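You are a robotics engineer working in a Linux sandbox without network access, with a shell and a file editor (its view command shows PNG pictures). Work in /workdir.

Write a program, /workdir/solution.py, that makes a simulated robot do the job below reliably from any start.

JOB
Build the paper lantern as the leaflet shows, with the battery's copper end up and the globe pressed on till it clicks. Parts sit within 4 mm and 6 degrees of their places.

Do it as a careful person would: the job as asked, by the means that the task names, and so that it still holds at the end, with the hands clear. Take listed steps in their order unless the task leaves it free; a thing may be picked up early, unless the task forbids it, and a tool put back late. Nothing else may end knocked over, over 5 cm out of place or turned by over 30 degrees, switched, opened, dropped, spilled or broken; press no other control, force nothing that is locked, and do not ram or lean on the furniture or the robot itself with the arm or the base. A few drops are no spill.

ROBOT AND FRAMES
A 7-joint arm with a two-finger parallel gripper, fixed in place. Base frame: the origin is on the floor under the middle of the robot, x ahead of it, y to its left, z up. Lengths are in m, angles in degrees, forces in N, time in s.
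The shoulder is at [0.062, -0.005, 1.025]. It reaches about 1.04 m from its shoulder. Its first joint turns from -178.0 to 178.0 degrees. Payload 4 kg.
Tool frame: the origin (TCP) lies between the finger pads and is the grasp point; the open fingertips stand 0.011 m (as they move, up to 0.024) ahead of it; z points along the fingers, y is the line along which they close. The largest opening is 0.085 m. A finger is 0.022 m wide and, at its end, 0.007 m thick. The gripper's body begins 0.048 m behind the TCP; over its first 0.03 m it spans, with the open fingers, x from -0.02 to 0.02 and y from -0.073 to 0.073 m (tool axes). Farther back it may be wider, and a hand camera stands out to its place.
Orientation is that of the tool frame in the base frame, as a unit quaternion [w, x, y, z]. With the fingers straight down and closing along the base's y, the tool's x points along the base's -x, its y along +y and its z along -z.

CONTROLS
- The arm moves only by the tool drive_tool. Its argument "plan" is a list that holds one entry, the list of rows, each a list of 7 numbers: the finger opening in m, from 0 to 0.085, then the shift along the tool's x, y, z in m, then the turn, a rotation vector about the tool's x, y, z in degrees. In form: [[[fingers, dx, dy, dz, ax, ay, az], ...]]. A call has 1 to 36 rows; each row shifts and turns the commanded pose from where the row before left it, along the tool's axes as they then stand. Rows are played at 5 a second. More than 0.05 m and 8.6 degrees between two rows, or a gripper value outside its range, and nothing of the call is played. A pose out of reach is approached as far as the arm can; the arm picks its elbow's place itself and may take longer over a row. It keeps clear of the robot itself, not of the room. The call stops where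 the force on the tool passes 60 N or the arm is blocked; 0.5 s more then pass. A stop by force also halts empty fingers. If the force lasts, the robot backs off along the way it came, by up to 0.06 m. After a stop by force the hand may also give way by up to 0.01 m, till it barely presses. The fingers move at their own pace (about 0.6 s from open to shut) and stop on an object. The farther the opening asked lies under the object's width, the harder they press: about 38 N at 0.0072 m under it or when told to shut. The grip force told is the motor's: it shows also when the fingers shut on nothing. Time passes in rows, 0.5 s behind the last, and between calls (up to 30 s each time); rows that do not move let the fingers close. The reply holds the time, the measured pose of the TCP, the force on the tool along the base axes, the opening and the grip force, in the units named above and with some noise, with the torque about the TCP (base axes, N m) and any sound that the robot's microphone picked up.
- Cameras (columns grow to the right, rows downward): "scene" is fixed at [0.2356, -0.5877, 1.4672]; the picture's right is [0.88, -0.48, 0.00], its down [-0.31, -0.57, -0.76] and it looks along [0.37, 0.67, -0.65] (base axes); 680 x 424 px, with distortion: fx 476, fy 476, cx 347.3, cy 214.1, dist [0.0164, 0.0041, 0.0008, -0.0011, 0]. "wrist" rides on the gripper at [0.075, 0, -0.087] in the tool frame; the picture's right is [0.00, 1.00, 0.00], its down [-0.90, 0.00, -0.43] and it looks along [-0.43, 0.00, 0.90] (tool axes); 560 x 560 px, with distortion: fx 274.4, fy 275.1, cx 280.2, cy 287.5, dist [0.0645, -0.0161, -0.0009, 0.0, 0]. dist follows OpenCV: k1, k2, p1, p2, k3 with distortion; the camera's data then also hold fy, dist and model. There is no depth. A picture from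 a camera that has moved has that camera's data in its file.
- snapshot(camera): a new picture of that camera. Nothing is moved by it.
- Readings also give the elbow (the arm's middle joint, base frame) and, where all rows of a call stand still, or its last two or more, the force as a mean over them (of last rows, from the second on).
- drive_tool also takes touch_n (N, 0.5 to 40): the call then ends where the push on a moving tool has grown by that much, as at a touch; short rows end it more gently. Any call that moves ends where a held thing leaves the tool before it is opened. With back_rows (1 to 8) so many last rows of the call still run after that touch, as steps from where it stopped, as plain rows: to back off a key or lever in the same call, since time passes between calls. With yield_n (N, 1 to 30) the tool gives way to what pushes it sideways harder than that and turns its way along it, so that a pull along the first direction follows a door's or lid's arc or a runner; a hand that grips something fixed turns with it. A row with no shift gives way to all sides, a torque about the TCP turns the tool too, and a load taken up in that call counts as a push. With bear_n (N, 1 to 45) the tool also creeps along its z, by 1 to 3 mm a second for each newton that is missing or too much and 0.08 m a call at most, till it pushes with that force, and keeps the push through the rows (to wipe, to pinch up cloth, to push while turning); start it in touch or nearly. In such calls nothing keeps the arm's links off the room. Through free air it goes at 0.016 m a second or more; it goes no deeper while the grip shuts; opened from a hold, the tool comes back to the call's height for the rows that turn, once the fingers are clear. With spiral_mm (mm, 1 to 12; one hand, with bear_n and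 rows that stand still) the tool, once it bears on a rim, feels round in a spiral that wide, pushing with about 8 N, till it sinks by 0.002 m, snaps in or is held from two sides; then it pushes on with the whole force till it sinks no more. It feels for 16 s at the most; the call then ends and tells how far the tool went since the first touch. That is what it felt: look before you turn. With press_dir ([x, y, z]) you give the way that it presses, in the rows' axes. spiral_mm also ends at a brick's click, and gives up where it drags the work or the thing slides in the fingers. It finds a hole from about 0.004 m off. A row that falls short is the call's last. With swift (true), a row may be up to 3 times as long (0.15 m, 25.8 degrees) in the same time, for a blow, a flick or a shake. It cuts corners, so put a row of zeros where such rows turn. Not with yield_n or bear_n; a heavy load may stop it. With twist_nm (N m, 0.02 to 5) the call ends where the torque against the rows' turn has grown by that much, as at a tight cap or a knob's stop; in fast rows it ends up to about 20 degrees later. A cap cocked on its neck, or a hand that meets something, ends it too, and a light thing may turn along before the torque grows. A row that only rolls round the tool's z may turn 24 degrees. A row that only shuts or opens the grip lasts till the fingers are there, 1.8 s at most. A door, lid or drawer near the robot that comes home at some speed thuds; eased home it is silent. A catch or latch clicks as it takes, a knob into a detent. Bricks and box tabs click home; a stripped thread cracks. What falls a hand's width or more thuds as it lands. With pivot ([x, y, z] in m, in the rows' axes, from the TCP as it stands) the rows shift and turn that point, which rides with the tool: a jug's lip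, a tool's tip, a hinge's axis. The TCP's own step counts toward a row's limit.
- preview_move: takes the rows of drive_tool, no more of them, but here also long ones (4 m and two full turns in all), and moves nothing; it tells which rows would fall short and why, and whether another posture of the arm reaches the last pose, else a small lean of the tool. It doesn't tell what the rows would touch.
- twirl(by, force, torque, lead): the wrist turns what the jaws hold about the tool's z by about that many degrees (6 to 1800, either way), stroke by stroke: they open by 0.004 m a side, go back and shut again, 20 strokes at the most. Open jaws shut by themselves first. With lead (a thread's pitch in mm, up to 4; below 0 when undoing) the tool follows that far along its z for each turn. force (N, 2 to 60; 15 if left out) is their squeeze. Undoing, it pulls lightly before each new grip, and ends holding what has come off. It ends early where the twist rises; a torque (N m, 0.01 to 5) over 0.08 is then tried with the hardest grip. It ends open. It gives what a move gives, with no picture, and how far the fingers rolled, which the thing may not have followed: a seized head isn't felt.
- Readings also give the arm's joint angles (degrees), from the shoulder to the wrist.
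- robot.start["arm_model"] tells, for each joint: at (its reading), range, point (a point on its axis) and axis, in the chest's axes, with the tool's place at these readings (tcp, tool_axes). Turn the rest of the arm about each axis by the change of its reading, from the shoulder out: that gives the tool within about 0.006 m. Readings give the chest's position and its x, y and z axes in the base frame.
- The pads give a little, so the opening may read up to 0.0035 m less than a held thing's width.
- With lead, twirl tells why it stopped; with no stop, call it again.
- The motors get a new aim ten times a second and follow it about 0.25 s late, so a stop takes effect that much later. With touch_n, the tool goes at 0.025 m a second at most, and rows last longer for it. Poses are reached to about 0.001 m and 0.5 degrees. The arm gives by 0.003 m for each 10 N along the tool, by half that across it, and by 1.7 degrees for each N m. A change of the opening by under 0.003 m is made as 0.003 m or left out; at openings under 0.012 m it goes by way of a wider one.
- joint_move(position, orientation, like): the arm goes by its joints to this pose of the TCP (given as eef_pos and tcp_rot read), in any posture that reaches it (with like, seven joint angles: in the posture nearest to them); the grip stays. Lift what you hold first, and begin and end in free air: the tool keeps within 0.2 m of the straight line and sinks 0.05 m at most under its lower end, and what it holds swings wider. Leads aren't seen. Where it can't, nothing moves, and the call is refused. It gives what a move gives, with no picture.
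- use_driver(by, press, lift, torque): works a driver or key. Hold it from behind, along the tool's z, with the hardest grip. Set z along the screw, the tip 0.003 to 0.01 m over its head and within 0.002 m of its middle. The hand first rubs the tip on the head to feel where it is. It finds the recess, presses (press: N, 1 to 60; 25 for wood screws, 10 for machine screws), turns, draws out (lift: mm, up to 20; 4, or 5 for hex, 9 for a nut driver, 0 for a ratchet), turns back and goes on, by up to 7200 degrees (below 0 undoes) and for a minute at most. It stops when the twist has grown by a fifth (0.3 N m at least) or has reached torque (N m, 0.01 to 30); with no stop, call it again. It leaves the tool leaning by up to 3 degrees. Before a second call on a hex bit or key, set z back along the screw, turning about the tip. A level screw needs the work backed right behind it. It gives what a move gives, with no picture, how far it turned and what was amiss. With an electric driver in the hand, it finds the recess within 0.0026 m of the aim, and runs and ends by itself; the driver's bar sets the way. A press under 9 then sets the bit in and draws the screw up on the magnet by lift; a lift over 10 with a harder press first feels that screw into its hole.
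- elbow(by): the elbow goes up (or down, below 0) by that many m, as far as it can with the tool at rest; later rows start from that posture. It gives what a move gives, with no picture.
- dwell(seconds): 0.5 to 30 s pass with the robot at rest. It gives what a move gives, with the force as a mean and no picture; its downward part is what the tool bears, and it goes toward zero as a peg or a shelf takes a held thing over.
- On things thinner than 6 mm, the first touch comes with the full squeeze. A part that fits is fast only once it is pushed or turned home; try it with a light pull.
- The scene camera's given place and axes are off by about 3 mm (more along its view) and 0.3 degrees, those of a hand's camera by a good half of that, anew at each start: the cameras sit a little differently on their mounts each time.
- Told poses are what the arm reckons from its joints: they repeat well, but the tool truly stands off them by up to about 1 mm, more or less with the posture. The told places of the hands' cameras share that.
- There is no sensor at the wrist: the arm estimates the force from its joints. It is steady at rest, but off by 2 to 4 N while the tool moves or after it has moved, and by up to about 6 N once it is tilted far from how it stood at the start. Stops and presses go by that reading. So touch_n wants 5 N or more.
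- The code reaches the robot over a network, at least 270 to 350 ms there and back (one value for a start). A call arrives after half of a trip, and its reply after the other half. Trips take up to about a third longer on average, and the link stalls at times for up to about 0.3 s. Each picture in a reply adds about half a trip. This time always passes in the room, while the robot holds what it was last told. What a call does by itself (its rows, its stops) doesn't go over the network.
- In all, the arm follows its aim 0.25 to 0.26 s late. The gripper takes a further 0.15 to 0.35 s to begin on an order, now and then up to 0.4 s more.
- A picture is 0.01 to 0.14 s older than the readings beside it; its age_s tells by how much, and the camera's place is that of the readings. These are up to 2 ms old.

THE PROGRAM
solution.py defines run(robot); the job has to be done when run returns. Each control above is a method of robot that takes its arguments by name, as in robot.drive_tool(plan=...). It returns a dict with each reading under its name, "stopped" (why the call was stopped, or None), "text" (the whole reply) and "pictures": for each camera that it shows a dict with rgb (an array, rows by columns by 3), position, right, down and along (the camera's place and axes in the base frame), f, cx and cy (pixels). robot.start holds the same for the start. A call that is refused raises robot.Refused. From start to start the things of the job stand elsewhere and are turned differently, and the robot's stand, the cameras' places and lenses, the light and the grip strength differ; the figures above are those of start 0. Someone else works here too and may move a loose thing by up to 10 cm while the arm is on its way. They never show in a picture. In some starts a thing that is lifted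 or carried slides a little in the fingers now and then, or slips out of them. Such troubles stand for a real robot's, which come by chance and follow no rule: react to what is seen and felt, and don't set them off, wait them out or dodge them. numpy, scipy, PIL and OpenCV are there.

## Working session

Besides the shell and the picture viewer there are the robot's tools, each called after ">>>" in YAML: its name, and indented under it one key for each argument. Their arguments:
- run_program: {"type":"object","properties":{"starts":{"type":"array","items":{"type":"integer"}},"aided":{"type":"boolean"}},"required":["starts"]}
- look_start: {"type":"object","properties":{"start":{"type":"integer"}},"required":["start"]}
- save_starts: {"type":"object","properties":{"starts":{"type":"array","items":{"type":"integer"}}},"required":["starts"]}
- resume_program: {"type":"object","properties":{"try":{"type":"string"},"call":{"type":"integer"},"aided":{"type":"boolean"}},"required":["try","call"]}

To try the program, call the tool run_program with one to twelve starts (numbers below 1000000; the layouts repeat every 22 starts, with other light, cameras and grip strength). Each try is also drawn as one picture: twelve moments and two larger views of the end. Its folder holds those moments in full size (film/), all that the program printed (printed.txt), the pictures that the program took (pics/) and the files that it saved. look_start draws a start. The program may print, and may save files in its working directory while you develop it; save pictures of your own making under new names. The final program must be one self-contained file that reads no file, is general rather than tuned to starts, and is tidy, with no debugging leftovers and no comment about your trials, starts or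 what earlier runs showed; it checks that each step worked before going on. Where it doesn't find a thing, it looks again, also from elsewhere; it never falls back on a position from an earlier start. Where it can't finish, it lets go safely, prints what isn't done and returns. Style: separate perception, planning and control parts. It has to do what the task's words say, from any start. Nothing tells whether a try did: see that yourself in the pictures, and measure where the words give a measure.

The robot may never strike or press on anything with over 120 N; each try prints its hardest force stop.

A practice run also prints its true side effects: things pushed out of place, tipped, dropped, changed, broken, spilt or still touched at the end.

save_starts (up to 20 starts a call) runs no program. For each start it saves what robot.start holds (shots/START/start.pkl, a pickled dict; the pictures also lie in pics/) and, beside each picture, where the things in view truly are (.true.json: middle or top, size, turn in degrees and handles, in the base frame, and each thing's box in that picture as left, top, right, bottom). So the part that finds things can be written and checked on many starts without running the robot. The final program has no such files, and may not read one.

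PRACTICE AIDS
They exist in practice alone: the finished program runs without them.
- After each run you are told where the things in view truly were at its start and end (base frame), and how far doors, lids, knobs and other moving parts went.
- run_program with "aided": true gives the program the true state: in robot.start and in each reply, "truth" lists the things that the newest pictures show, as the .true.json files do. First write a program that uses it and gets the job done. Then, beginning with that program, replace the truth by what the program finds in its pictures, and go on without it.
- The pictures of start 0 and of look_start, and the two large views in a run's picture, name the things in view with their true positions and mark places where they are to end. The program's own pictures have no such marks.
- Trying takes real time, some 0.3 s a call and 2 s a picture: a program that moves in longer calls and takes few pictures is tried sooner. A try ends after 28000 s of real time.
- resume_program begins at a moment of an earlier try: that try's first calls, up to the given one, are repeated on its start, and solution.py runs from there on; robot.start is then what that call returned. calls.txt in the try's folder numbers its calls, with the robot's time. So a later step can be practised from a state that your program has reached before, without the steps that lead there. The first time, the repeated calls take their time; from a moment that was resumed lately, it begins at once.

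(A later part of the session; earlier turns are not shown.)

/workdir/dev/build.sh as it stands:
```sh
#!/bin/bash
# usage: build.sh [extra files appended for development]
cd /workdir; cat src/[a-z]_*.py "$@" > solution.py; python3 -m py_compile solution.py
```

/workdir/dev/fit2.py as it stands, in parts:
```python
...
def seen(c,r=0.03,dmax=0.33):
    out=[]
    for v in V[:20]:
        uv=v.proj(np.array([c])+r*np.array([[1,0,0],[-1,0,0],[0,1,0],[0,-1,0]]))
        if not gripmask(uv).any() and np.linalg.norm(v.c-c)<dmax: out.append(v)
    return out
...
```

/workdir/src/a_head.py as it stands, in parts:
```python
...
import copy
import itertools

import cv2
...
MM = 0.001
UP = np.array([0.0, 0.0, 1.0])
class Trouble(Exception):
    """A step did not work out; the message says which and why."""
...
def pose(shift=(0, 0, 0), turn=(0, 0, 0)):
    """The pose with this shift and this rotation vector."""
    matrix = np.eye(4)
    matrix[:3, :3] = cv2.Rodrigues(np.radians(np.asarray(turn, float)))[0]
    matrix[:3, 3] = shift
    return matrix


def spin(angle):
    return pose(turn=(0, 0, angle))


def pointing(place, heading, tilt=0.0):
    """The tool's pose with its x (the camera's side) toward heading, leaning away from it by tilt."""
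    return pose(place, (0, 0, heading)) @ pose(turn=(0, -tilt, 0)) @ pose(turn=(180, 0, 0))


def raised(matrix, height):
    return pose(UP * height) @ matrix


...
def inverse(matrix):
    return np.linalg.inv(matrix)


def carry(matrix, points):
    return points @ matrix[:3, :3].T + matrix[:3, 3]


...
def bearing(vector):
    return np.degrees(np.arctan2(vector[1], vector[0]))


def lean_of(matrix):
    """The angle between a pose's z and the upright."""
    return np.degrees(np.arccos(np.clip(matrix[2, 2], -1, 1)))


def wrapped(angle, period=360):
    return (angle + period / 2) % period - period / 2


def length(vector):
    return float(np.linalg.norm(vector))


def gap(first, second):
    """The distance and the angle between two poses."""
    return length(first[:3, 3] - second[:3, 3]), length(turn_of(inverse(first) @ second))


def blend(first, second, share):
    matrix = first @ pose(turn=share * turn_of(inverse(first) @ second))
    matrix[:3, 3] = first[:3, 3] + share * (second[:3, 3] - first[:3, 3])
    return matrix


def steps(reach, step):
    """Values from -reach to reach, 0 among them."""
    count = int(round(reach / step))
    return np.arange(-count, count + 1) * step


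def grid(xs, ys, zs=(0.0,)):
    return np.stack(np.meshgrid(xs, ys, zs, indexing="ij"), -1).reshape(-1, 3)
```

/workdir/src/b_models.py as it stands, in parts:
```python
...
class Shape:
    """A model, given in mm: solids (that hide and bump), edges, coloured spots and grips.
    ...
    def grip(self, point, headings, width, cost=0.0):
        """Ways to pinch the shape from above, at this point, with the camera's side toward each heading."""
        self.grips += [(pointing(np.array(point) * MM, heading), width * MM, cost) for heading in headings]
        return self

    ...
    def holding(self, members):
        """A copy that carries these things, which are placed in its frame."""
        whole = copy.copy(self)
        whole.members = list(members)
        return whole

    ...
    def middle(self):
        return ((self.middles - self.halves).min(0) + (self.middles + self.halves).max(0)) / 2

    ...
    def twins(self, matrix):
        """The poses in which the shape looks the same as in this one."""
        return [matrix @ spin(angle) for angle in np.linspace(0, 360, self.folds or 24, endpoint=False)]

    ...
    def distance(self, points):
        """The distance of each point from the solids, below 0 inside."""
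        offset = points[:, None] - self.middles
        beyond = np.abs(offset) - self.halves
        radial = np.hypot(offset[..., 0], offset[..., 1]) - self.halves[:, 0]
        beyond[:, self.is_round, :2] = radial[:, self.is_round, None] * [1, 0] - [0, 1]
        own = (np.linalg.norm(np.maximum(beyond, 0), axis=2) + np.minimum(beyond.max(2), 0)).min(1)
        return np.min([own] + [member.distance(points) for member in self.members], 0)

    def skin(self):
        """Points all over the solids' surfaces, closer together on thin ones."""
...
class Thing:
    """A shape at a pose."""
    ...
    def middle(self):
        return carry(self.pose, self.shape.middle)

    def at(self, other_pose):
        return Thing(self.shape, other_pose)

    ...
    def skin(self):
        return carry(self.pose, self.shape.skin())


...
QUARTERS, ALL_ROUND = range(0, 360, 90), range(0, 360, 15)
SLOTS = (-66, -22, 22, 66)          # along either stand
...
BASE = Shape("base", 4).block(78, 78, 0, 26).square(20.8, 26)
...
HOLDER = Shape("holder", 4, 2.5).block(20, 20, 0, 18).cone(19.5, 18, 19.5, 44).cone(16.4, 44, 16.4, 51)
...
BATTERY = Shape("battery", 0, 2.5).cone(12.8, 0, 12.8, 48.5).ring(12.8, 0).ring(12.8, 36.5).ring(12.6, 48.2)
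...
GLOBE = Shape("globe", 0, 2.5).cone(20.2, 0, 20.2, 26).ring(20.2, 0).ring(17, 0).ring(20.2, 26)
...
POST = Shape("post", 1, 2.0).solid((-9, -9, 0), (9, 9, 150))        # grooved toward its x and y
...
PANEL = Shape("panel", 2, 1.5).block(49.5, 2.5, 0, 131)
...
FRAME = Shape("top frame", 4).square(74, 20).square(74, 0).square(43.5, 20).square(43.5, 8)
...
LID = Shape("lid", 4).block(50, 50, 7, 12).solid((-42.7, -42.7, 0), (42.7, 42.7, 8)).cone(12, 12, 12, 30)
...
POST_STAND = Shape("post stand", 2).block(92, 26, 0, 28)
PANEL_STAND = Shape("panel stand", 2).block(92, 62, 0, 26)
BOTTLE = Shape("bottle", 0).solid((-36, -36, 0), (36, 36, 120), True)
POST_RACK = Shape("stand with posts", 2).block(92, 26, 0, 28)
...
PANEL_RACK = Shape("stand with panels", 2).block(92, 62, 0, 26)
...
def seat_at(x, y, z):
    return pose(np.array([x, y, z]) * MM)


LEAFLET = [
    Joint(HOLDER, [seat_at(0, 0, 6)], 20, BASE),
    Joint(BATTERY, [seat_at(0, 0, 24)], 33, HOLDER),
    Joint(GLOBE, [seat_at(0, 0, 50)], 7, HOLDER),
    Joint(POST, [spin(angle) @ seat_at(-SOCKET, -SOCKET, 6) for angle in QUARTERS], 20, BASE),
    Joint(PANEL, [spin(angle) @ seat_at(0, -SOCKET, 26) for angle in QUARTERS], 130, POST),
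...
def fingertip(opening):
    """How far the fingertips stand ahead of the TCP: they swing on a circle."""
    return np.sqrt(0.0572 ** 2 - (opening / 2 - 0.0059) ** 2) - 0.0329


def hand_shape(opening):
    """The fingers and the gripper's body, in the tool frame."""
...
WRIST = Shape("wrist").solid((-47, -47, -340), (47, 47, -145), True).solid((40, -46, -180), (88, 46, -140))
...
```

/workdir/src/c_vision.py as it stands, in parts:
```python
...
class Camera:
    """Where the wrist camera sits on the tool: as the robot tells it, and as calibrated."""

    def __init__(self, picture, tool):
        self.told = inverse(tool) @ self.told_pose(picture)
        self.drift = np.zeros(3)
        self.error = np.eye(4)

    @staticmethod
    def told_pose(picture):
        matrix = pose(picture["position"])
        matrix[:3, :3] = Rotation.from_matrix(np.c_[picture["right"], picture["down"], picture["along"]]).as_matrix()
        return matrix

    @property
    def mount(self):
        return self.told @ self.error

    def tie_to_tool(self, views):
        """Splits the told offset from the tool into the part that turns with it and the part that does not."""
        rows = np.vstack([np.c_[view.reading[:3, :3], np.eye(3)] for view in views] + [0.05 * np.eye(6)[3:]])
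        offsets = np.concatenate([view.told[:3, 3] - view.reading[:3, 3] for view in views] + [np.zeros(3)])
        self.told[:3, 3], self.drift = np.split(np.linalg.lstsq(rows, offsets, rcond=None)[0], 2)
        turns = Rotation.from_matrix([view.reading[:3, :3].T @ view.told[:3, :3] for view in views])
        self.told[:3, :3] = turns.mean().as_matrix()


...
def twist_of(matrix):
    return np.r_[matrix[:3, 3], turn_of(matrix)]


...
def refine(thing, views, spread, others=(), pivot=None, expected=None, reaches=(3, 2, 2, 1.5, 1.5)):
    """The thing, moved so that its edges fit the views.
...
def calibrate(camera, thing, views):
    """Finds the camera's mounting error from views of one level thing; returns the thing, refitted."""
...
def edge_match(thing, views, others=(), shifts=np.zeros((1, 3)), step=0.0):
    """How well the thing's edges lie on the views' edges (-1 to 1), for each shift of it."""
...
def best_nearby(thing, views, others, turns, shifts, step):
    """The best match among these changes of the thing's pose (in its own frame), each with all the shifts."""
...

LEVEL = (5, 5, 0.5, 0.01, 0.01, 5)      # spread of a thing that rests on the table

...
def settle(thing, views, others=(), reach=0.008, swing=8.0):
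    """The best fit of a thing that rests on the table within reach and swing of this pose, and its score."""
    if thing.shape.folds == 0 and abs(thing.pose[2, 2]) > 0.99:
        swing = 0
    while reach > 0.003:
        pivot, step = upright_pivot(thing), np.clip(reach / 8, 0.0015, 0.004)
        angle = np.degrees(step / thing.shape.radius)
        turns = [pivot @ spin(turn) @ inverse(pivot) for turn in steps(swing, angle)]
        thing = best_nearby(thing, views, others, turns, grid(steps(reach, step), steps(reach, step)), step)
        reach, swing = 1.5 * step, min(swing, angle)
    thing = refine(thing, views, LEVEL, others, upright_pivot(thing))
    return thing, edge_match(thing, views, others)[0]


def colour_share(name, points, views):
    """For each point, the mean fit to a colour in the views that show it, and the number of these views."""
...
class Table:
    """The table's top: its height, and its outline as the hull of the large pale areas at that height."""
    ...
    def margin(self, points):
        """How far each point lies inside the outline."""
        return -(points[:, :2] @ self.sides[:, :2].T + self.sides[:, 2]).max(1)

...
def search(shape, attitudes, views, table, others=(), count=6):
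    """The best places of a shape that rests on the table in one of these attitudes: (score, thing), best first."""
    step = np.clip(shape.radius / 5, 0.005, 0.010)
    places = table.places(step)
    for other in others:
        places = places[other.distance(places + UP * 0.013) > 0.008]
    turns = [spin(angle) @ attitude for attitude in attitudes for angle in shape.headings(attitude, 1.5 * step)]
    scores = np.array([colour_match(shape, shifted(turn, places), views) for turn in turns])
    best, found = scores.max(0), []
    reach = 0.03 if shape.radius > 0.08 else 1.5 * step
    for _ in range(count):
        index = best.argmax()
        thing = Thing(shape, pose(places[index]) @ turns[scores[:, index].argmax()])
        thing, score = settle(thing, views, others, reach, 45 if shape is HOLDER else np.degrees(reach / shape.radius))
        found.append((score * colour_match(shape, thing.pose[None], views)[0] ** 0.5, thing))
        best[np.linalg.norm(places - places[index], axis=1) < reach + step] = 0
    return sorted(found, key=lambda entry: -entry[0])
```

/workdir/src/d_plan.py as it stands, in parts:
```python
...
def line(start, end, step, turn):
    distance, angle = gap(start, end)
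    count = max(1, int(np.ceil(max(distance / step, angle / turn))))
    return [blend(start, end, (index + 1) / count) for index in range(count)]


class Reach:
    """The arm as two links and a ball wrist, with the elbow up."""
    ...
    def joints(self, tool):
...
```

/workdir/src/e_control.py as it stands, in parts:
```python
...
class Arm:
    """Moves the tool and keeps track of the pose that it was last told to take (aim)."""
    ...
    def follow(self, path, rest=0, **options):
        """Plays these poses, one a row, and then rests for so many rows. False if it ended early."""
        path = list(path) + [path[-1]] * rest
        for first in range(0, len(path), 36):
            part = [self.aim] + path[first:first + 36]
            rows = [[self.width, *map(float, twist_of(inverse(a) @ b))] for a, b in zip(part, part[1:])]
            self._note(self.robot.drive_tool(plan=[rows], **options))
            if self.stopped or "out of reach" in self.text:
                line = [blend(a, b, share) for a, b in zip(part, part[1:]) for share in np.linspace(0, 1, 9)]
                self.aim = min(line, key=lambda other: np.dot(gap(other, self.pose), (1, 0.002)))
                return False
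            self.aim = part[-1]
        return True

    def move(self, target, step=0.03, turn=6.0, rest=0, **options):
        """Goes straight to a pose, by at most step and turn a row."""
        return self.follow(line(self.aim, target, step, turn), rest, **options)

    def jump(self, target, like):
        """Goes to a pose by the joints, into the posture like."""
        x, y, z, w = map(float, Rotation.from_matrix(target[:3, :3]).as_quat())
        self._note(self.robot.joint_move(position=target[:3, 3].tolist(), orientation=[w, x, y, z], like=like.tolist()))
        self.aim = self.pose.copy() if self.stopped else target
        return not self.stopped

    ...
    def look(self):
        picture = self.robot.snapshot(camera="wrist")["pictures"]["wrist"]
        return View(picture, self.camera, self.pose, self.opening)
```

```bash
cd /workdir && python3 - <<'E'
s=open('src/c_vision.py').read()
s=s.replace("np.clip(reach / 8, 0.0015, 0.004)","np.clip(reach / 6, 0.0015, 0.005)")
s=s.replace('''    reach = 0.03 if shape.radius > 0.08 else 1.5 * step
''','''    reach = 0.035 if shape in (POST_RACK, PANEL_RACK) else 1.5 * step
''')
s=s.replace('''        thing, score = settle(thing, views, others, reach, 45 if shape is HOLDER else np.degrees(reach / shape.radius))
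''','''        swing = 180 / max(shape.folds, 2) if thing.pose[2, 2] > 0.99 else 20
        thing, score = settle(thing, views, others, reach, swing)
''')
s+='''def find_bottles(views, table):
    """Other people's things near the work, told by their vivid colours."""
    places = table.places(0.01)
    shares = [colour_share("vivid", places + UP * height, views) for height in (0.02, 0.05, 0.08)]
    vivid = np.min([share * (seen > 0) for share, seen in shares], 0)
    places, bottles = places[vivid > 0.55], []
    while len(places):
        near = np.linalg.norm(places[:, None] - places, axis=2) < 0.025
        index = near.sum(1).argmax()
        if near[index].sum() < 4:
            break
        bottles.append(Thing(BOTTLE, pose(places[near[index]].mean(0))))
        places = places[bottles[-1].distance(places) > 0.002]
    return bottles


def fit_standing(part, views, others, any_way_round=False):
    """The best fit of a post or panel that stands in a slot, where it can lean, and its score."""
    pivot = seat_at(0, 0, 10)
    if part.shape is PANEL:
        turns = [pivot @ pose(turn=(lean, 0, 0)) @ inverse(pivot) for lean in steps(4.5, 0.5)]
    else:
        turns = [spin(angle) for angle in (QUARTERS if any_way_round else [0])]
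    shifts, fits = grid(steps(0.003, 0.001), steps(0.003, 0.001)), []
    for choice in ([turns] if part.shape is PANEL else [[turn] for turn in turns]):
        fit = refine(best_nearby(part, views, others, choice, shifts, 0.001), views, (2, 2, 0.5, 1, 0.5, 2), others, pivot)
        fits.append((fit, edge_match(fit, views, others)[0]))
    return max(fits, key=lambda entry: entry[1])


def fit_held(held, view):
    """The best fit of a held thing (placed in the tool frame), which may have slid between the pads, and its score."""
    tool = view.tool
    thing = held.at(tool @ held.pose)
    pivot = inverse(held.pose) @ pose((0, 0, 0.012))
    about = 2.0 if held.shape in (HOLDER, LID) else 0.5
    turns = [pivot @ pose(turn=(0, angle, 0)) @ inverse(pivot) for angle in steps(20, np.degrees(0.001 / held.shape.radius))]
    shifts = grid(steps(0.008, 0.001), [0], 0.004 + steps(0.012, 0.001)) @ tool[:3, :3].T
    fits = []
    for start, bonus in ((thing, 0.03), (best_nearby(thing, [view], (), turns, shifts, 0.001), 0.0)):
        fit = refine(start, [view], (1, 0.3, 0.7, 0.3, 1, about), (), pivot)
        fits.append((held.at(inverse(tool) @ fit.pose), edge_match(fit, [view])[0] + bonus))
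    return max(fits, key=lambda entry: entry[1])


class Scene:
    """What is known to be where: the lantern as far as it is built, the loose parts and the things to keep off."""

    def __init__(self, table, base):
        self.table, self.lantern, self.loose, self.fixed = table, base, [], []

    def things(self, *without):
        return [thing for thing in (self.lantern, *self.loose, *self.fixed) if thing not in without]

    def waiting(self, shape):
        return [part for part in self.loose if part.shape is shape]

    def built(self, shape):
        return [member for member in self.lantern.shape.members if member.shape is shape]

    def build_in(self, shape, seat):
        self.lantern.shape = BASE.holding(self.lantern.shape.members + [Thing(shape, seat)])

    def seek(self, shape, views):
        """Searches the table for a shape and notes what it finds. False if it is not to be seen."""
        score, thing = search(shape, shape.rests, views, self.table, self.things())[0]
        if score < SURE:
            return False
        if shape in (POST_RACK, PANEL_RACK):
            stand, part, turn = (POST_STAND, POST, 0) if shape is POST_RACK else (PANEL_STAND, PANEL, 90)
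            self.fixed.append(Thing(stand, thing.pose))
            parts = [Thing(part, thing.pose @ seat_at(x, 0, 6) @ spin(turn)) for x in SLOTS]
            self.loose += parts
            for part in parts:
                self.confirm(part, views, any_way_round=True)
        else:
            self.loose.append(thing)
        return True

    def confirm(self, part, views, any_way_round=False):
        """Refits a loose part near where it was. False if it is not there."""
        if part.shape in (POST, PANEL) and lean_of(part.pose) < 10:
            fit, score = fit_standing(part, views, self.things(part), any_way_round)
        else:
            fit, score = settle(part, views, self.things(part))
        if score > SURE:
            part.pose = fit.pose
        return score > SURE

    def confirm_lantern(self, views, held=(), reach=0.006, swing=4):
        fit, score = settle(self.lantern, views, [*self.things(self.lantern), *held], reach, swing)
        if score > SURE:
            self.lantern.pose = fit.pose
        return score > SURE

    def guide_pose(self, guide, views, held):
        """The lantern's pose as told by those of its parts alone that guide the next one in."""
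        if guide is BASE:
            return self.lantern.pose
        guides = self.built(guide)
        rest = Thing(BASE.holding(m for m in self.lantern.shape.members if m not in guides), self.lantern.pose)
        group = Thing(Shape("guides").holding(guides), self.lantern.pose)
        return refine(group, views, (0.5, 0.5, 0.2, 0.01, 0.01, 0.3), [rest, *held], reaches=(2, 1.5, 1.5)).pose


'''
s=s.replace('''LEVEL = (5, 5''','''SURE = 0.36                             # the least score of a thing that is really there
LEVEL = (5, 5''')
open('src/c_vision.py','w').write(s)

s=open('src/b_models.py').read()
s=s.replace("np.minimum(beyond.max(2), 0)).min(1)","np.minimum(beyond.max(2), 0)).min(1, initial=1.0)")
open('src/b_models.py','w').write(s)

s=open('src/d_plan.py').read().rstrip()+'''

    def strain(self, tool):
        """How awkward a pose is for the arm: 0 in comfort, infinite out of reach."""
        slack, wrist = self.slack(tool), self.wrist(tool)
        if slack < 0.012 or np.hypot(*wrist[:2]) < 0.2 or length(wrist) < 0.27:
            return np.inf
        twist, nod, roll = np.abs(self.joints(tool)[4:])
        if nod > 108 or nod < 12 or roll > 160 or twist > 105:
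            return np.inf
        return 12 * max(0.0, 0.05 - slack) + max(0.0, roll - 110) / 100 + 4 * max(0.0, 0.28 - np.hypot(*wrist[:2]))

    def within(self, tool, slack=0.015):
        """The pose, drawn toward the robot or pushed from it as far as the arm needs."""
        wrist = self.wrist(tool)
        radius = np.hypot(*wrist[:2])
        farthest = np.sqrt(max((self.upper + self.fore - slack) ** 2 - wrist[2] ** 2, 0.04))
        return pose(wrist * [1, 1, 0] * (np.clip(radius, 0.2, farthest) / radius - 1)) @ tool


class Grasp:
    """The tool's pose in a part's frame, and the part's width there."""

    def __init__(self, hold, width):
        self.hold, self.width = hold, width
        self.opening = width + 0.014


@functools.lru_cache(None)
def hand_skin(opening):
    return np.vstack([hand_shape(opening).skin(), WRIST.skin()])


class Planner:
    """Chooses grasps, places and ways that the arm can reach and that keep clear of things."""

    def __init__(self, reach, scene):
        self.reach, self.scene = reach, scene

    @staticmethod
    def clearance(points, things, limit=0.03):
        """The least distance between the points and the things, counted up to limit."""
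        least = limit
        for thing in things:
            near = points[np.linalg.norm(points[:, :2] - thing.middle[:2], axis=1) < 1.5 * thing.shape.radius + limit]
            near = near[near[:, 2] < thing.place[2] + 0.2 + limit]
            least = thing.distance(near).min(initial=least) if len(near) else least
        return least

    def ceiling(self):
        """The height above which nothing is in the way."""
        return max(thing.skin()[:, 2].max() for thing in self.scene.things()) + 0.02

    def climb(self, tool, body, ceiling):
        """The poses from tool straight up, as far as the reach lets it be straight, till the body is over the ceiling."""
        rise = max(0.0, ceiling - carry(tool, body)[:, 2].min())
        return [self.reach.within(raised(tool, height)) for height in np.linspace(0, rise, 2 + int(rise / 0.02))[1:]]

    def route(self, start, end, body):
        """The poses from start to end: up, across and down. The wrist rolls the way that its range allows."""
        ceiling = self.ceiling()
        up, down = self.climb(start, body, ceiling), self.climb(end, body, ceiling)[::-1]
        first, last = up[-1], down[0]
        headings = [bearing(self.reach.wrist(tool)) + wrapped(bearing(tool[:, 1]) + 90 - bearing(self.reach.wrist(tool)))
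                    for tool in (first, last)]
        rest = [tool.copy() for tool in (first, last)]
        for tool, heading in zip(rest, headings):
            tool[:3, :3] = spin(-heading)[:3, :3] @ tool[:3, :3]
        distance, angle = gap(*rest)
        count, across = 1 + int(max(distance / 0.035, (angle + abs(headings[1] - headings[0])) / 7)), []
        for share in np.linspace(0, 1, count + 1)[1:-1]:
            tool = blend(*rest, share)
            tool[:3, :3] = spin(np.interp(share, (0, 1), headings))[:3, :3] @ tool[:3, :3]
            across.append(self.reach.within(raised(tool, max(0.0, ceiling - carry(tool, body)[:, 2].min()))))
        return up + across + down + [end]

    def viewpoint(self, place, turn=0.0, height=0.26):
        """A pose from which the camera sees a place, from about that height above the table."""
        heading = bearing(place - self.reach.shoulder) + turn
        tool = pointing((*place[:2], self.scene.table.height + height - 0.09), heading, 10)
        return self.reach.within(pose(tool[:3, 0] * [-0.05, -0.05, 0]) @ tool, 0.04)

    def grasps(self, part):
        """All the grasps of a part that come from above, as (cost, grasp), the cheapest first."""
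        found = []
        for frame, width, cost in part.shape.grips:
            if abs((part.pose @ frame)[2, 1]) > 0.15:
                continue
            for tilt, back in itertools.product(range(-180, 180, 5), (0.0, 0.003, 0.006)):
                hold = frame @ pose(turn=(0, tilt, 0)) @ pose((0, 0, 0.011 - fingertip(width) - back))
                tool = part.pose @ hold
                if tool[2, 2] < -0.3:
                    found.append((cost + 60 * back + self.awkwardness(tool), Grasp(hold, width)))
        return sorted((entry for entry in found if entry[0] < np.inf), key=lambda entry: entry[0])

    def awkwardness(self, tool):
        tilt = 180 - lean_of(tool)
        return self.reach.strain(tool) + tilt / 40 + (tilt / 60) ** 2

    def crowding(self, tool, opening, load, others, ceiling):
        """The cost of coming near other things on the way down to a pose, infinite if there is no way."""
        hand = hand_skin(round(opening, 3))
        if carry(tool, hand)[:, 2].min() < self.scene.table.height + 0.002:
            return np.inf
        cost, lantern = 0.0, [thing for thing in others if thing is self.scene.lantern]
        others = [thing for thing in others if thing not in lantern]
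        for step in [tool] + self.climb(tool, np.vstack([hand, load]), ceiling):
            aside = length(step[:2, 3] - tool[:2, 3])
            room = self.clearance(carry(step, hand), others)
            if aside > 0.0005:
                room = min(room, self.clearance(carry(step, load), others + lantern) + 0.002)
            if room < 0.003 or self.clearance(carry(step, hand), lantern) < 0.001:
                return np.inf
            cost = max(cost, 70 * (0.015 - room) + 10 * aside)
        return cost

    def best_seat(self, part, grasp, seats, ceiling, budget=np.inf):
        """The cheapest of these (cost, pose) seats for a part held by this grasp, as (cost, pose)."""
        load, best = carry(inverse(grasp.hold), part.shape.skin()), (budget, None)
        options = [(cost + self.awkwardness(seat @ grasp.hold), seat) for cost, seat in seats]
        for cost, seat in sorted(options, key=lambda entry: entry[0])[:40]:
            if cost >= best[0]:
                break
            cost += self.crowding(seat @ grasp.hold, grasp.opening, load, self.scene.things(part), ceiling)
            best = (cost, seat) if cost < best[0] else best
        return best

    def transfer(self, part, seats):
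        """The best grasp for bringing a part to one of these (cost, pose) seats, or None."""
        ceiling, best, best_cost = self.ceiling(), None, np.inf
        for cost, grasp in self.grasps(part):
            if cost >= best_cost:
                break
            if part.shape.distance(carry(grasp.hold, hand_skin(round(grasp.opening, 3)))).min() < 0.001:
                continue
            load = carry(inverse(grasp.hold), part.shape.skin())
            cost += self.crowding(part.pose @ grasp.hold, grasp.opening, load, self.scene.things(part), ceiling)
            if cost < best_cost:
                more, seat = self.best_seat(part, grasp, seats, ceiling, best_cost - cost)
                if seat is not None:
                    best, best_cost = grasp, cost + more
        return best

    def free_spots(self, part, room, keep_free=(), count=14):
        """Places on the table with this much room round them, as (cost, place), well apart from each other."""
        table = self.scene.table
        places = table.places(0.01)
        spans = np.linalg.norm((places - self.reach.shoulder)[:, :2], axis=1)
        free = np.min([thing.distance(places + UP * 0.012) for thing in (*self.scene.things(part), *keep_free)], 0)
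        costs = 20 * np.maximum(0, room + 0.04 - free) + 2 * np.abs(spans - 0.53) + 0.5 * np.abs(places[:, 1])
        costs[(free < room) | (table.margin(places) < room) | (spans > 0.68) | (np.abs(places[:, 1]) > 0.4)] = np.inf
        spots = []
        while len(spots) < count and costs.min() < np.inf:
            spots.append((costs.min(), places[costs.argmin()]))
            costs[np.linalg.norm(places - spots[-1][1], axis=1) < 0.045] = np.inf
        return spots

    def building_place(self, *ignored):
        """Where to slide the lantern so that the arm reaches over all its seats."""
        lantern, others = self.scene.lantern, self.scene.things(self.scene.lantern, *ignored)
        outline = np.array([(x, y, 12) for x in steps(78, 6) for y in steps(78, 6) if max(abs(x), abs(y)) > 77]) * MM
        room_now, options = self.clearance(carry(lantern.pose, outline), others), []
        for shift, turn in itertools.product(grid(steps(0.25, 0.01), steps(0.12, 0.01)), steps(24, 12)):
            span = length((lantern.place + shift - self.reach.shoulder)[:2])
            if 0.42 < span:
                options.append((30 * max(0.0, span - 0.565) + length(shift) + abs(turn) / 600, shift, turn))
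        best, best_cost = lantern.pose, np.inf
        for cost, shift, turn in sorted(options, key=lambda entry: entry[0]):
            if cost >= best_cost:
                break
            target = pose(shift) @ lantern.pose @ spin(turn)
            points = carry(target, outline)
            cost += 12 * (0.03 - self.clearance(points, others))
            if cost < best_cost and self.scene.table.margin(points).min() > 0.01 and all(
                    self.clearance(carry(step, outline), others) > min(0.008, room_now - 0.001)
                    for step in line(lantern.pose, target, 0.01, 5)[::-1]):
                best, best_cost = target, cost
        return best


'''
open('src/d_plan.py','w').write(s)
s=open('src/a_head.py').read()
s=s.replace("import itertools\n","import functools\nimport itertools\n")
open('src/a_head.py','w').write(s)
s=open('src/e_control.py').read()
s=s.replace('''        path = list(path) + [path[-1]] * rest
''','''        path = [step for a, b in zip([self.aim, *path], path) for step in line(a, b, 0.045, 8)] + [path[-1]] * rest
''')
open('src/e_control.py','w').write(s)
E
cat > src/f_job.py <<'E'
# ======================================================================================
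# The job
# ======================================================================================

OVERVIEW = [((0.43, 0.33, 1.12), 20, 10), ((0.56, 0.26, 1.08), 35, 22), ((0.58, 0.04, 1.08), 0, 22),
            ((0.54, -0.18, 1.08), -30, 20), ((0.38, -0.18, 1.12), -10, 8), ((0.38, 0.05, 1.12), 0, 5)]
ROUGH_TABLE = 0.74
HOPS = [(0, 0)] + [(radius * np.cos(angle), radius * np.sin(angle))
                   for radius in (0.9 * MM, 1.8 * MM) for angle in np.radians([0, 180, 90, 270, 45, 225, 135, 315])]


class Job:
    """Builds the lantern step by step, looking before and after each."""

    def __init__(self, robot):
        self.arm, self.reach = Arm(robot), Reach(robot.start)
        self.scene = self.planner = None
        self.held = self.grasp = None       # the part in the fingers, placed in the tool frame, and how it was taken

    # ---- looking ----

    def survey(self):
        """Finds the table and the base, calibrates the camera on the base, and finds all the other things."""
        arm, views = self.arm, []
        for place, heading, tilt in OVERVIEW:
            tool = pointing(place, heading, tilt)
            if not views:
                arm.jump(tool, self.reach.joints(tool))
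            arm.move(tool, 0.04, 7, rest=3)
            views.append(arm.look())
        table = Table(views, ROUGH_TABLE)
        score, base = search(BASE, BASE.rests, views, table)[0]
        if score < SURE:
            raise Trouble("the base is not to be seen")
        self.scene = Scene(table, base)
        self.planner = Planner(self.reach, self.scene)
        for turn, tilt, height in ((-135, -10, 0.95), (-45, 25, 0.96), (45, 10, 0.98), (135, -10, 1.0)):
            tool = pointing((*base.place[:2], height), bearing(base.place - self.reach.shoulder) + turn, tilt)
            if turn == -135:
                arm.move(pointing((0.5, 0, 1.05), -80), 0.04, 8)
            arm.move(self.reach.within(tool, 0.03), 0.04, 8, rest=4)
            views.append(arm.look())
        base.pose = calibrate(arm.camera, base, views).pose
        self.scene.table = Table(views, base.place[2])
        self.scene.fixed += find_bottles(views, self.scene.table)
        for shape in (FRAME, LID, PANEL_RACK, POST_RACK, HOLDER, GLOBE, BATTERY):
            if not self.scene.seek(shape, views):
                raise Trouble(f"the {shape.name} is not to be seen")

    def look_at(self, place, turns=(0,), height=0.3):
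        views = []
        for turn in turns:
            self.travel(self.planner.viewpoint(place, turn, height))
            views.append(self.arm.look())
        return views

    def in_hand(self):
        return [self.held.at(self.arm.pose @ self.held.pose)] if self.held else []

    def check_grip(self):
        if self.arm.opening < self.grasp.width - 0.0045:
            name, self.held = self.held.shape.name, None
            raise Trouble(f"the {name} is not in the fingers")

    def watch_grip(self):
        """Looks, and notes how the held part now lies in the fingers."""
        self.check_grip()
        view = self.arm.look()
        fit, score = fit_held(self.held, view)
        if score > SURE:
            self.held = fit
        return view

    # ---- moving ----

    def travel(self, target):
        body = hand_skin(round(max(self.arm.opening, self.arm.width), 3))
        if self.held:
            body = np.vstack([body, self.held.skin()])
        if not self.arm.follow(self.planner.route(self.arm.aim, target, body), rest=3):
            raise Trouble("the arm did not get to where it was going")

    def take(self, part, grasp):
        """Closes the fingers on a loose part, looking on the way down and before they shut."""
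        arm = self.arm
        arm.grip(grasp.opening)
        self.travel(self.reach.within(raised(part.pose @ grasp.hold, 0.04)))
        for height in (0.0, None):
            if not self.scene.confirm(part, [arm.look()]):
                raise Trouble(f"the {part.shape.name} is no longer where it was")
            tool = part.pose @ grasp.hold
            if height is not None:
                arm.move(self.reach.within(raised(tool, 0.036)), rest=1)
                if not arm.move(tool, 0.005, rest=2, touch_n=9):
                    raise Trouble(f"the fingers met something on the way to the {part.shape.name}")
        arm.grip(0.0)
        self.held, self.grasp = Thing(part.shape, inverse(arm.pose) @ part.pose), grasp
        self.scene.loose.remove(part)
        self.check_grip()
        arm.move(self.reach.within(raised(arm.aim, 0.03)), 0.008, rest=2)
        self.watch_grip()

    def release(self):
        self.arm.grip(self.grasp.opening)
        self.held = None
        self.arm.move(self.reach.within(raised(self.arm.aim, 0.04)), 0.01, rest=2)

    def choose_seat(self, seats):
        self.grasp.hold = inverse(self.held.pose)
        seat = self.planner.best_seat(self.held, self.grasp, seats, self.planner.ceiling())[1]
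        if seat is None:
            raise Trouble(f"the {self.held.shape.name} cannot be put in place as it is held")
        return seat

    def set_down(self, seats):
        """Puts the held part on the table at one of these (cost, pose) seats."""
        seat = self.choose_seat(seats)
        self.travel(raised(seat @ inverse(self.held.pose), 0.02))
        self.watch_grip()
        tool = seat @ inverse(self.held.pose)
        self.arm.move(raised(tool, 0.005), 0.005)
        self.arm.move(raised(tool, -0.004), 0.001, touch_n=5)
        part = self.held.at(seat)
        self.release()
        self.scene.loose.append(part)
        if not self.scene.confirm(part, [self.arm.look()]):
            raise Trouble(f"the {part.shape.name} did not stay where it was put")

    def stand_up(self, part, keep_free=()):
        seats = [(cost, twin) for cost, place in self.planner.free_spots(part, 0.045, keep_free)
                 for twin in part.shape.twins(pose(place))]
        grasp = self.planner.transfer(part, seats)
        if grasp is None:
            raise Trouble(f"there is no way to stand the {part.shape.name} up")
        self.take(part, grasp)
        self.set_down(seats)

    def draw_near(self):
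        """Slides the base, by the holder in its socket, to where the arm reaches over it."""
        arm, scene = self.arm, self.scene
        target = self.planner.building_place()
        if gap(target, scene.lantern.pose)[0] < 0.005:
            return
        holder = Thing(HOLDER, scene.lantern.pose @ scene.built(HOLDER)[0].pose)
        grasp = self.planner.transfer(holder, [(0, target @ scene.built(HOLDER)[0].pose)])
        if grasp is None:
            raise Trouble("the base is out of reach")
        hold = scene.built(HOLDER)[0].pose @ grasp.hold
        arm.grip(grasp.opening)
        self.travel(self.reach.within(raised(scene.lantern.pose @ hold, 0.05)))
        if not scene.confirm_lantern([arm.look()]):
            raise Trouble("the base is no longer where it was")
        arm.move(raised(scene.lantern.pose @ hold, 0.046), rest=1)
        arm.move(scene.lantern.pose @ hold, 0.005, rest=2, touch_n=9)
        arm.grip(0.0)
        arm.move(target @ hold, 0.005, 2, rest=2, touch_n=20)
        scene.lantern.pose = pose((arm.pose @ inverse(hold))[:3, 3] * [1, 1, 0] + UP * scene.table.height,
                                  (0, 0, bearing((arm.pose @ inverse(hold))[:, 0])))
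        self.grasp = grasp
        self.release()
        scene.confirm_lantern([arm.look()])

    # ---- building ----

    def open_seats(self, joint):
        """The seats of this kind of part that are still empty, in the base frame, with all their equal turns."""
        taken = [member.place for member in self.scene.built(joint.shape)]
        return [(0.0, twin) for seat in joint.seats if all(length(seat[:3, 3] - place) > 0.01 for place in taken)
                for twin in joint.shape.twins(self.scene.lantern.pose @ seat)]

    def line_up(self, joint, seat):
        """Holds the part just over its seat; returns the tool's pose with the part seated."""
        arm = self.arm
        for _ in range(3):
            view = self.watch_grip()
            if not self.scene.confirm_lantern([view], self.in_hand()):
                raise Trouble("the lantern is no longer where it was")
            tool = self.scene.guide_pose(joint.guide, [view], self.in_hand()) @ seat @ inverse(self.held.pose)
            distance, angle = gap(arm.aim, raised(tool, joint.depth + 0.004))
            arm.move(raised(tool, joint.depth + 0.004), 0.004, 2, rest=3)
            if distance < 0.002 and angle < 1:
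                break
        return tool

    def insert(self, joint):
        arm = self.arm
        seat = inverse(self.scene.lantern.pose) @ self.choose_seat(self.open_seats(joint))
        self.travel(self.reach.within(raised(self.scene.lantern.pose @ seat @ inverse(self.held.pose), joint.depth + 0.018)))
        for hop in HOPS:
            tool = self.line_up(joint, seat)
            tool = pose(self.scene.lantern.pose[:3, :2] @ hop) @ tool
            arm.move(raised(tool, joint.depth + 0.003), rest=1)
            if arm.move(raised(tool, max(joint.depth - 0.006, 0)), 0.001, rest=2, touch_n=6):
                if joint.depth > 0.012:
                    arm.move(raised(tool, 0.004), 0.004, touch_n=10)
                arm.move(raised(tool, -0.004), 0.001, touch_n=7)
            if arm.pose[2, 3] - tool[2, 3] < 0.0025:
                return seat
            arm.move(raised(tool, joint.depth + 0.004), 0.005, rest=3)
        raise Trouble(f"the {joint.shape.name} does not go in")

    def mount(self, joint):
        scene = self.scene
        part = min(scene.waiting(joint.shape), key=lambda thing: length(thing.place - self.reach.shoulder))
        if joint.shape is POST:
            scene.confirm(part, self.look_at(part.place, (-50, 50), 0.3), any_way_round=True)
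        grasp = self.planner.transfer(part, self.open_seats(joint))
        if grasp is None:
            raise Trouble(f"there is no way to bring the {part.shape.name} to its seat")
        self.take(part, grasp)
        seat = self.insert(joint)
        self.release()
        scene.build_in(joint.shape, seat)

    def build(self):
        self.survey()
        for joint in LEAFLET:
            if joint.shape is GLOBE:
                globe, lantern = self.scene.waiting(GLOBE)[0], self.scene.lantern
                self.stand_up(globe, [lantern.at(step) for step in line(lantern.pose, self.planner.building_place(globe), 0.02, 10)])
                self.draw_near()
            for _ in joint.seats:
                self.mount(joint)


def run(robot):
    job = Job(robot)
    try:
        job.build()
    except (Trouble, robot.Refused) as trouble:
        print("Not done:", trouble)
E
cat > dev/x_log.py <<'E'


# ---- development only ----
import pickle, time, traceback, sys
np.set_printoptions(precision=2, suppress=True, linewidth=200)
_LOG = open('dbg.txt', 'w', buffering=1); _calls = []; _state = dict(t=0, pic=0, truth=None)
def dbg(*a): print(f"[{len(_calls)} t{_state['t']:.0f} p{_state['pic']}]", *a, file=_LOG)
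def tw(m): return twist_of(m) * [1e3, 1e3, 1e3, 1, 1, 1]
class Recorder:
    def __init__(self, robot): self.robot, self.start, self.Refused = robot, robot.start, robot.Refused
    def __getattr__(self, name):
        def call(**kw):
            try: r = getattr(self.robot, name)(**kw)
            except self.Refused as e:
                _calls.append((name, kw, str(e))); dbg('REFUSED', name, e); raise
            _calls.append((name, kw, r)); _state['t'] = r.get('t', _state['t'])
            if name == 'snapshot': _state['pic'] += 1; _state['truth'] = r.get('truth')
            else:
                odd = [l for l in r['text'].split('\n') if any(w in l.lower() for w in ('sound', 'click', 'thud', 'left the', 'reach', 'heard'))]
                if r['stopped'] or odd: dbg('   stop:', (r['stopped'] or '')[:70], 'F', np.array(r['force']), 'z', r['eef_pos'][2], [o[:150] for o in odd])
            return r
        return call
def _wrap(owner, name, show):
    old = getattr(owner, name) if owner else globals()[name]
    def new(*a, **k):
        t0 = time.time(); r = old(*a, **k); s = show(r, *a, **k)
        if s is not None: dbg(name, s, f'({time.time()-t0:.0f}s)' if time.time() - t0 > 3 else '')
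        return r
    setattr(owner, name, new) if owner else globals().__setitem__(name, new)
def _tool(T): return f"{T[:3,3].round(3).tolist()} head {bearing(T[:,1])+90:.0f} tilt {180-lean_of(T):.0f}"
_wrap(None, 'search', lambda r, sh, *a, **k: f"{sh.name} {[round(float(x[0]),2) for x in r]} {r[0][1].place.round(4).tolist()} lean {lean_of(r[0][1].pose):.0f}")
_wrap(None, 'calibrate', lambda r, c, t, v: f"{tw(c.error)} z {r.place[2]:.4f} {edge_match(r,v)}")
_wrap(None, 'find_bottles', lambda r, *a: [b.place[:2].round(3).tolist() for b in r])
_wrap(None, 'fit_held', lambda r, h, v, *a: f"{h.shape.name} {r[1]:.2f} moved {tw(r[0].pose@inverse(h.pose))}")
_wrap(None, 'fit_standing', lambda r, p, v, *a, **k: f"{p.shape.name} {r[1]:.2f} moved {tw(inverse(p.pose)@r[0].pose)}")
_wrap(None, 'settle', lambda r, p, v, *a, **k: f"{p.shape.name} {r[1]:.2f} moved {tw(inverse(p.pose)@r[0].pose)}" if sys._getframe(2).f_code.co_name != 'search' else None)
_wrap(Scene, 'guide_pose', lambda r, s, *a: f"{tw(inverse(s.lantern.pose)@r)[[0,1,2,5]]}")
_wrap(Planner, 'transfer', lambda r, s, p, *a, **k: f"{p.shape.name} " + (_tool(p.pose @ r.hold) if r else 'NONE'))
_wrap(Planner, 'building_place', lambda r, s, *a: f"{s.scene.lantern.place.round(3).tolist()} by {tw(inverse(s.scene.lantern.pose)@r)} span {length((r[:3,3]-s.reach.shoulder)[:2]):.3f}")
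_wrap(Job, 'choose_seat', lambda r, s, *a: _tool(r @ s.grasp.hold))
_wrap(Job, 'line_up', lambda r, s, *a: f"seat z {r[2,3]:.4f} aim-pose {tw(inverse(s.arm.aim)@s.arm.pose)}")
_wrap(Job, 'insert', lambda r, s, j: f"{j.shape.name} DONE at {tw(inverse(s.scene.lantern.pose@r)@s.arm.pose@s.held.pose)} F {s.arm.force}")
_wrap(Arm, 'grip', lambda r, s, w: f"{s.opening*1e3:.1f}" if w == 0 else None)
_oldinit = Trouble.__init__
Trouble.__init__ = lambda self, *a: (dbg('TROUBLE', *a), _oldinit(self, *a))[1]
_run = run
def run(robot):
    t0 = time.time()
    try: _run(Recorder(robot))
    except Exception: dbg(traceback.format_exc()); print(traceback.format_exc()[-400:])
    finally:
        dbg('end', round(time.time() - t0))
        if not getattr(robot, 'replay', 0): pickle.dump(dict(start=robot.start, calls=_calls), open('log.pkl', 'wb'))
E
dev/build.sh dev/x_log.py && wc solution.py
```

```text
 1404  8166 69467 solution.py
```

>>> run_program:
  starts: [22]
  aided: true

```text
start 22: the program ran to its end; ended at 7 s after 1 calls; force stops 0; side effects: none; picture: runs/008_start22/film.png
truly, at the start (base frame, m): lantern base middle [0.677, 0.039, 0.753], turned -171.0 degrees; lamp holder middle [0.749, 0.217, 0.765], turned 1.0 degrees; battery middle [0.636, -0.119, 0.765], turned -127.0 degrees; grooved post middle [0.519, 0.292, 0.821], turned 89.0 degrees; paper panel middle [0.644, 0.323, 0.811], turned -8.0 degrees; grooved post middle [0.518, 0.248, 0.821], turned 179.0 degrees; paper panel middle [0.639, 0.286, 0.811], turned -8.0 degrees; grooved post middle [0.517, 0.204, 0.821], turned 89.0 degrees; paper panel middle [0.632, 0.236, 0.811], turned -8.0 degrees; grooved post middle [0.516, 0.16, 0.821], turned 179.0 degrees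; paper panel middle [0.626, 0.192, 0.811], turned -8.0 degrees; top frame middle [0.702, -0.24, 0.75], turned -81.0 degrees; lantern lid middle [0.539, -0.174, 0.755], turned 4.0 degrees; lamp globe middle [0.503, 0.052, 0.763], turned -146.0 degrees; pink conditioner bottle middle [0.53, -0.395, 0.798], turned -96.0 degrees; blue shampoo bottle middle [0.615, -0.44, 0.798], turned -85.0 degrees
truly, at the end (base frame, m): lantern base middle [0.677, 0.039, 0.753], turned -171.0 degrees; lamp holder middle [0.749, 0.217, 0.765], turned 1.0 degrees; grooved post middle [0.519, 0.292, 0.821], turned 89.0 degrees; paper panel middle [0.644, 0.323, 0.811], turned -8.0 degrees; grooved post middle [0.518, 0.248, 0.821], turned 179.0 degrees; paper panel middle [0.639, 0.286, 0.811], turned -8.0 degrees; grooved post middle [0.517, 0.204, 0.821], turned 89.0 degrees; paper panel middle [0.632, 0.236, 0.811], turned -8.0 degrees; grooved post middle [0.516, 0.16, 0.821], turned 179.0 degrees; paper panel middle [0.626, 0.192, 0.811], turned -8.0 degrees; lantern lid middle [0.539, -0.174, 0.755], turned 4.0 degrees; lamp globe middle [0.503, 0.052, 0.763], turned -146.0 degrees; post stand middle [0.518, 0.226, 0.754], turned -91.0 degrees; panel stand middle [0.636, 0.261, 0.753], turned -98.0 degrees
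          ~~~~~~~~~~~^^^^^^^^^^^^^^^^^^^^^^^^^^^^^^^^^^^^^^^^^^^^^^^^^^^^^
  File "solution.py", line 1089, in follow
    path = [step for a, b in zip([self.aim, *path], path) for step in line(a, b, 0.045, 8)] + [path[-1]] * rest
                                                                      ^^^^
UnboundLocalError: cannot access local variable 'line' where it is not associated with a value
```

```bash
cd /workdir && python3 - <<'E'
s=open('src/e_control.py').read()
s=s.replace("line = [blend","passed = [blend").replace("min(line, key","min(passed, key")
open('src/e_control.py','w').write(s)
E
cat > dev/replay.py <<'E'
"""replay.py RUNDIR : runs the current build against the recorded replies, till the calls differ in kind."""
import pickle,sys,os,glob
class Stop(BaseException): pass
class Replay:
    replay=1
    class Refused(Exception): pass
    def __init__(s,d,limit=1e9): s.start=d['start']; s.calls=d['calls']; s.i=0; s.limit=limit
    def __getattr__(s,name):
        def call(**kw):
            if s.i>=min(len(s.calls),s.limit) or s.calls[s.i][0]!=name: raise Stop(s.i)
            r=s.calls[s.i][2]; s.i+=1
            if isinstance(r,str): raise s.Refused(r)
            return r
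        return call
if __name__=='__main__':
    d=pickle.load(open(sys.argv[1]+'/log.pkl','rb')); os.makedirs('/tmp/rp',exist_ok=True); os.chdir('/tmp/rp')
    exec(compile(open('/workdir/solution.py').read(),'/workdir/solution.py','exec'),globals())
    try: run(Replay(d))
    except Stop as e: print('diverged at',e)
E
dev/build.sh dev/x_log.py; python3 -m pyflakes solution.py 2>&1 | head
```

```text
python3.13: No module named pyflakes
```

>>> run_program:
  starts: [22]
  aided: true

```text
start 22: the program ran to its end; ended at 55 s after 22 calls; force stops 0; side effects: none; picture: runs/009_start22/film.png
truly, at the start (base frame, m): lantern base middle [0.677, 0.039, 0.753], turned -171.0 degrees; lamp holder middle [0.749, 0.217, 0.765], turned 1.0 degrees; battery middle [0.636, -0.119, 0.765], turned -127.0 degrees; grooved post middle [0.519, 0.292, 0.821], turned 89.0 degrees; paper panel middle [0.644, 0.323, 0.811], turned -8.0 degrees; grooved post middle [0.518, 0.248, 0.821], turned 179.0 degrees; paper panel middle [0.639, 0.286, 0.811], turned -8.0 degrees; grooved post middle [0.517, 0.204, 0.821], turned 89.0 degrees; paper panel middle [0.632, 0.236, 0.811], turned -8.0 degrees; grooved post middle [0.516, 0.16, 0.821], turned 179.0 degrees; paper panel middle [0.626, 0.192, 0.811], turned -8.0 degrees; top frame middle [0.702, -0.24, 0.75], turned -81.0 degrees; lantern lid middle [0.539, -0.174, 0.755], turned 4.0 degrees; lamp globe middle [0.503, 0.052, 0.763], turned -146.0 degrees; pink conditioner bottle middle [0.53, -0.395, 0.798], turned -96.0 degrees; blue shampoo bottle middle [0.615, -0.44, 0.798], turned -85.0 degrees
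truly, at the end (base frame, m): lantern base middle [0.677, 0.039, 0.753], turned -171.0 degrees; lamp holder middle [0.749, 0.217, 0.765], turned 1.0 degrees; battery middle [0.636, -0.119, 0.765], turned -127.0 degrees; grooved post middle [0.519, 0.292, 0.821], turned 89.0 degrees; paper panel middle [0.644, 0.323, 0.811], turned -8.0 degrees; grooved post middle [0.518, 0.248, 0.821], turned 179.0 degrees; paper panel middle [0.639, 0.286, 0.811], turned -8.0 degrees; grooved post middle [0.517, 0.204, 0.821], turned 89.0 degrees; paper panel middle [0.632, 0.236, 0.811], turned -8.0 degrees; grooved post middle [0.516, 0.16, 0.821], turned 179.0 degrees; paper panel middle [0.626, 0.192, 0.811], turned -8.0 degrees; top frame middle [0.702, -0.24, 0.75], turned -81.0 degrees; lantern lid middle [0.539, -0.174, 0.755], turned 4.0 degrees; lamp globe middle [0.503, 0.052, 0.763], turned -146.0 degrees; panel stand middle [0.636, 0.261, 0.753], turned -98.0 degrees; lantern leaflet middle [0.96, -0.046, 0.873], turned -86.0 degrees
Not done: the globe is not to be seen
```

```bash
cd /workdir && cat $(ls -d runs/*/ | tail -1)dbg.txt | cut -c1-260
```

```text
[13 t24 p6] search base [0.74, 0.29, 0.17, 0.17, 0.15, 0.13] [0.6755, 0.0373, 0.7407] lean 0 (10s)
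[22 t55 p10] calibrate [-1.02 -0.47  0.84  0.02 -0.01 -0.03] z 0.7393 [0.79] 
[22 t55 p10] find_bottles [[0.617, -0.43], [0.521, -0.489], [0.531, -0.388], [0.525, -0.44]] 
[22 t55 p10] search top frame [0.76, 0.41, 0.2, 0.18, 0.04, 0.03] [0.7014, -0.2396, 0.7398] lean 0 (15s)
[22 t55 p10] search lid [0.76, 0.22, 0.12, 0.1, 0.1, 0.09] [0.539, -0.1733, 0.7398] lean 0 (13s)
[22 t55 p10] search stand with panels [0.53, 0.35, 0.32, 0.26, 0.13, 0.11] [0.635, 0.261, 0.7392] lean 0 (36s)
[22 t55 p10] fit_standing panel 0.78 moved [-0.   -0.16  0.39 -2.94  0.05 -0.12] 
[22 t55 p10] fit_standing panel 0.77 moved [ 0.19 -0.15  0.29 -2.99 -0.03 -0.25] 
[22 t55 p10] fit_standing panel 0.75 moved [ 0.15 -0.08 -0.03  2.63 -0.09 -0.31] 
[22 t55 p10] fit_standing panel 0.71 moved [ 0.03 -0.21 -0.16 -3.02 -0.1  -0.27] 
[22 t55 p10] search stand with posts [0.65, 0.33, 0.18, 0.17, 0.15, 0.09] [0.5171, 0.2263, 0.7397] lean 0 (34s)
[22 t55 p10] fit_standing post 0.70 moved [ 0.25 -0.32 -0.23 -0.33  0.12 90.16] 
[22 t55 p10] fit_standing post 0.65 moved [ 0.06  0.15 -0.29  0.   -0.09 -0.02] 
[22 t55 p10] fit_standing post 0.63 moved [ 0.14  0.08 -0.5  -0.13 -0.06 90.41] 
[22 t55 p10] fit_standing post 0.61 moved [-0.03 -0.1  -0.53 -0.12 -0.09 -0.03] 
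[22 t55 p10] search holder [0.69, 0.69, 0.43, 0.3, 0.27, 0.23] [0.7487, 0.2168, 0.7399] lean 0 (16s)
[22 t55 p10] search globe [0.33, 0.31, 0.23, 0.15, 0.14, 0.02] [0.5027, 0.0535, 0.7689] lean 100 (17s)
[22 t55 p10] TROUBLE the globe is not to be seen
[22 t55 p10] end 173
```

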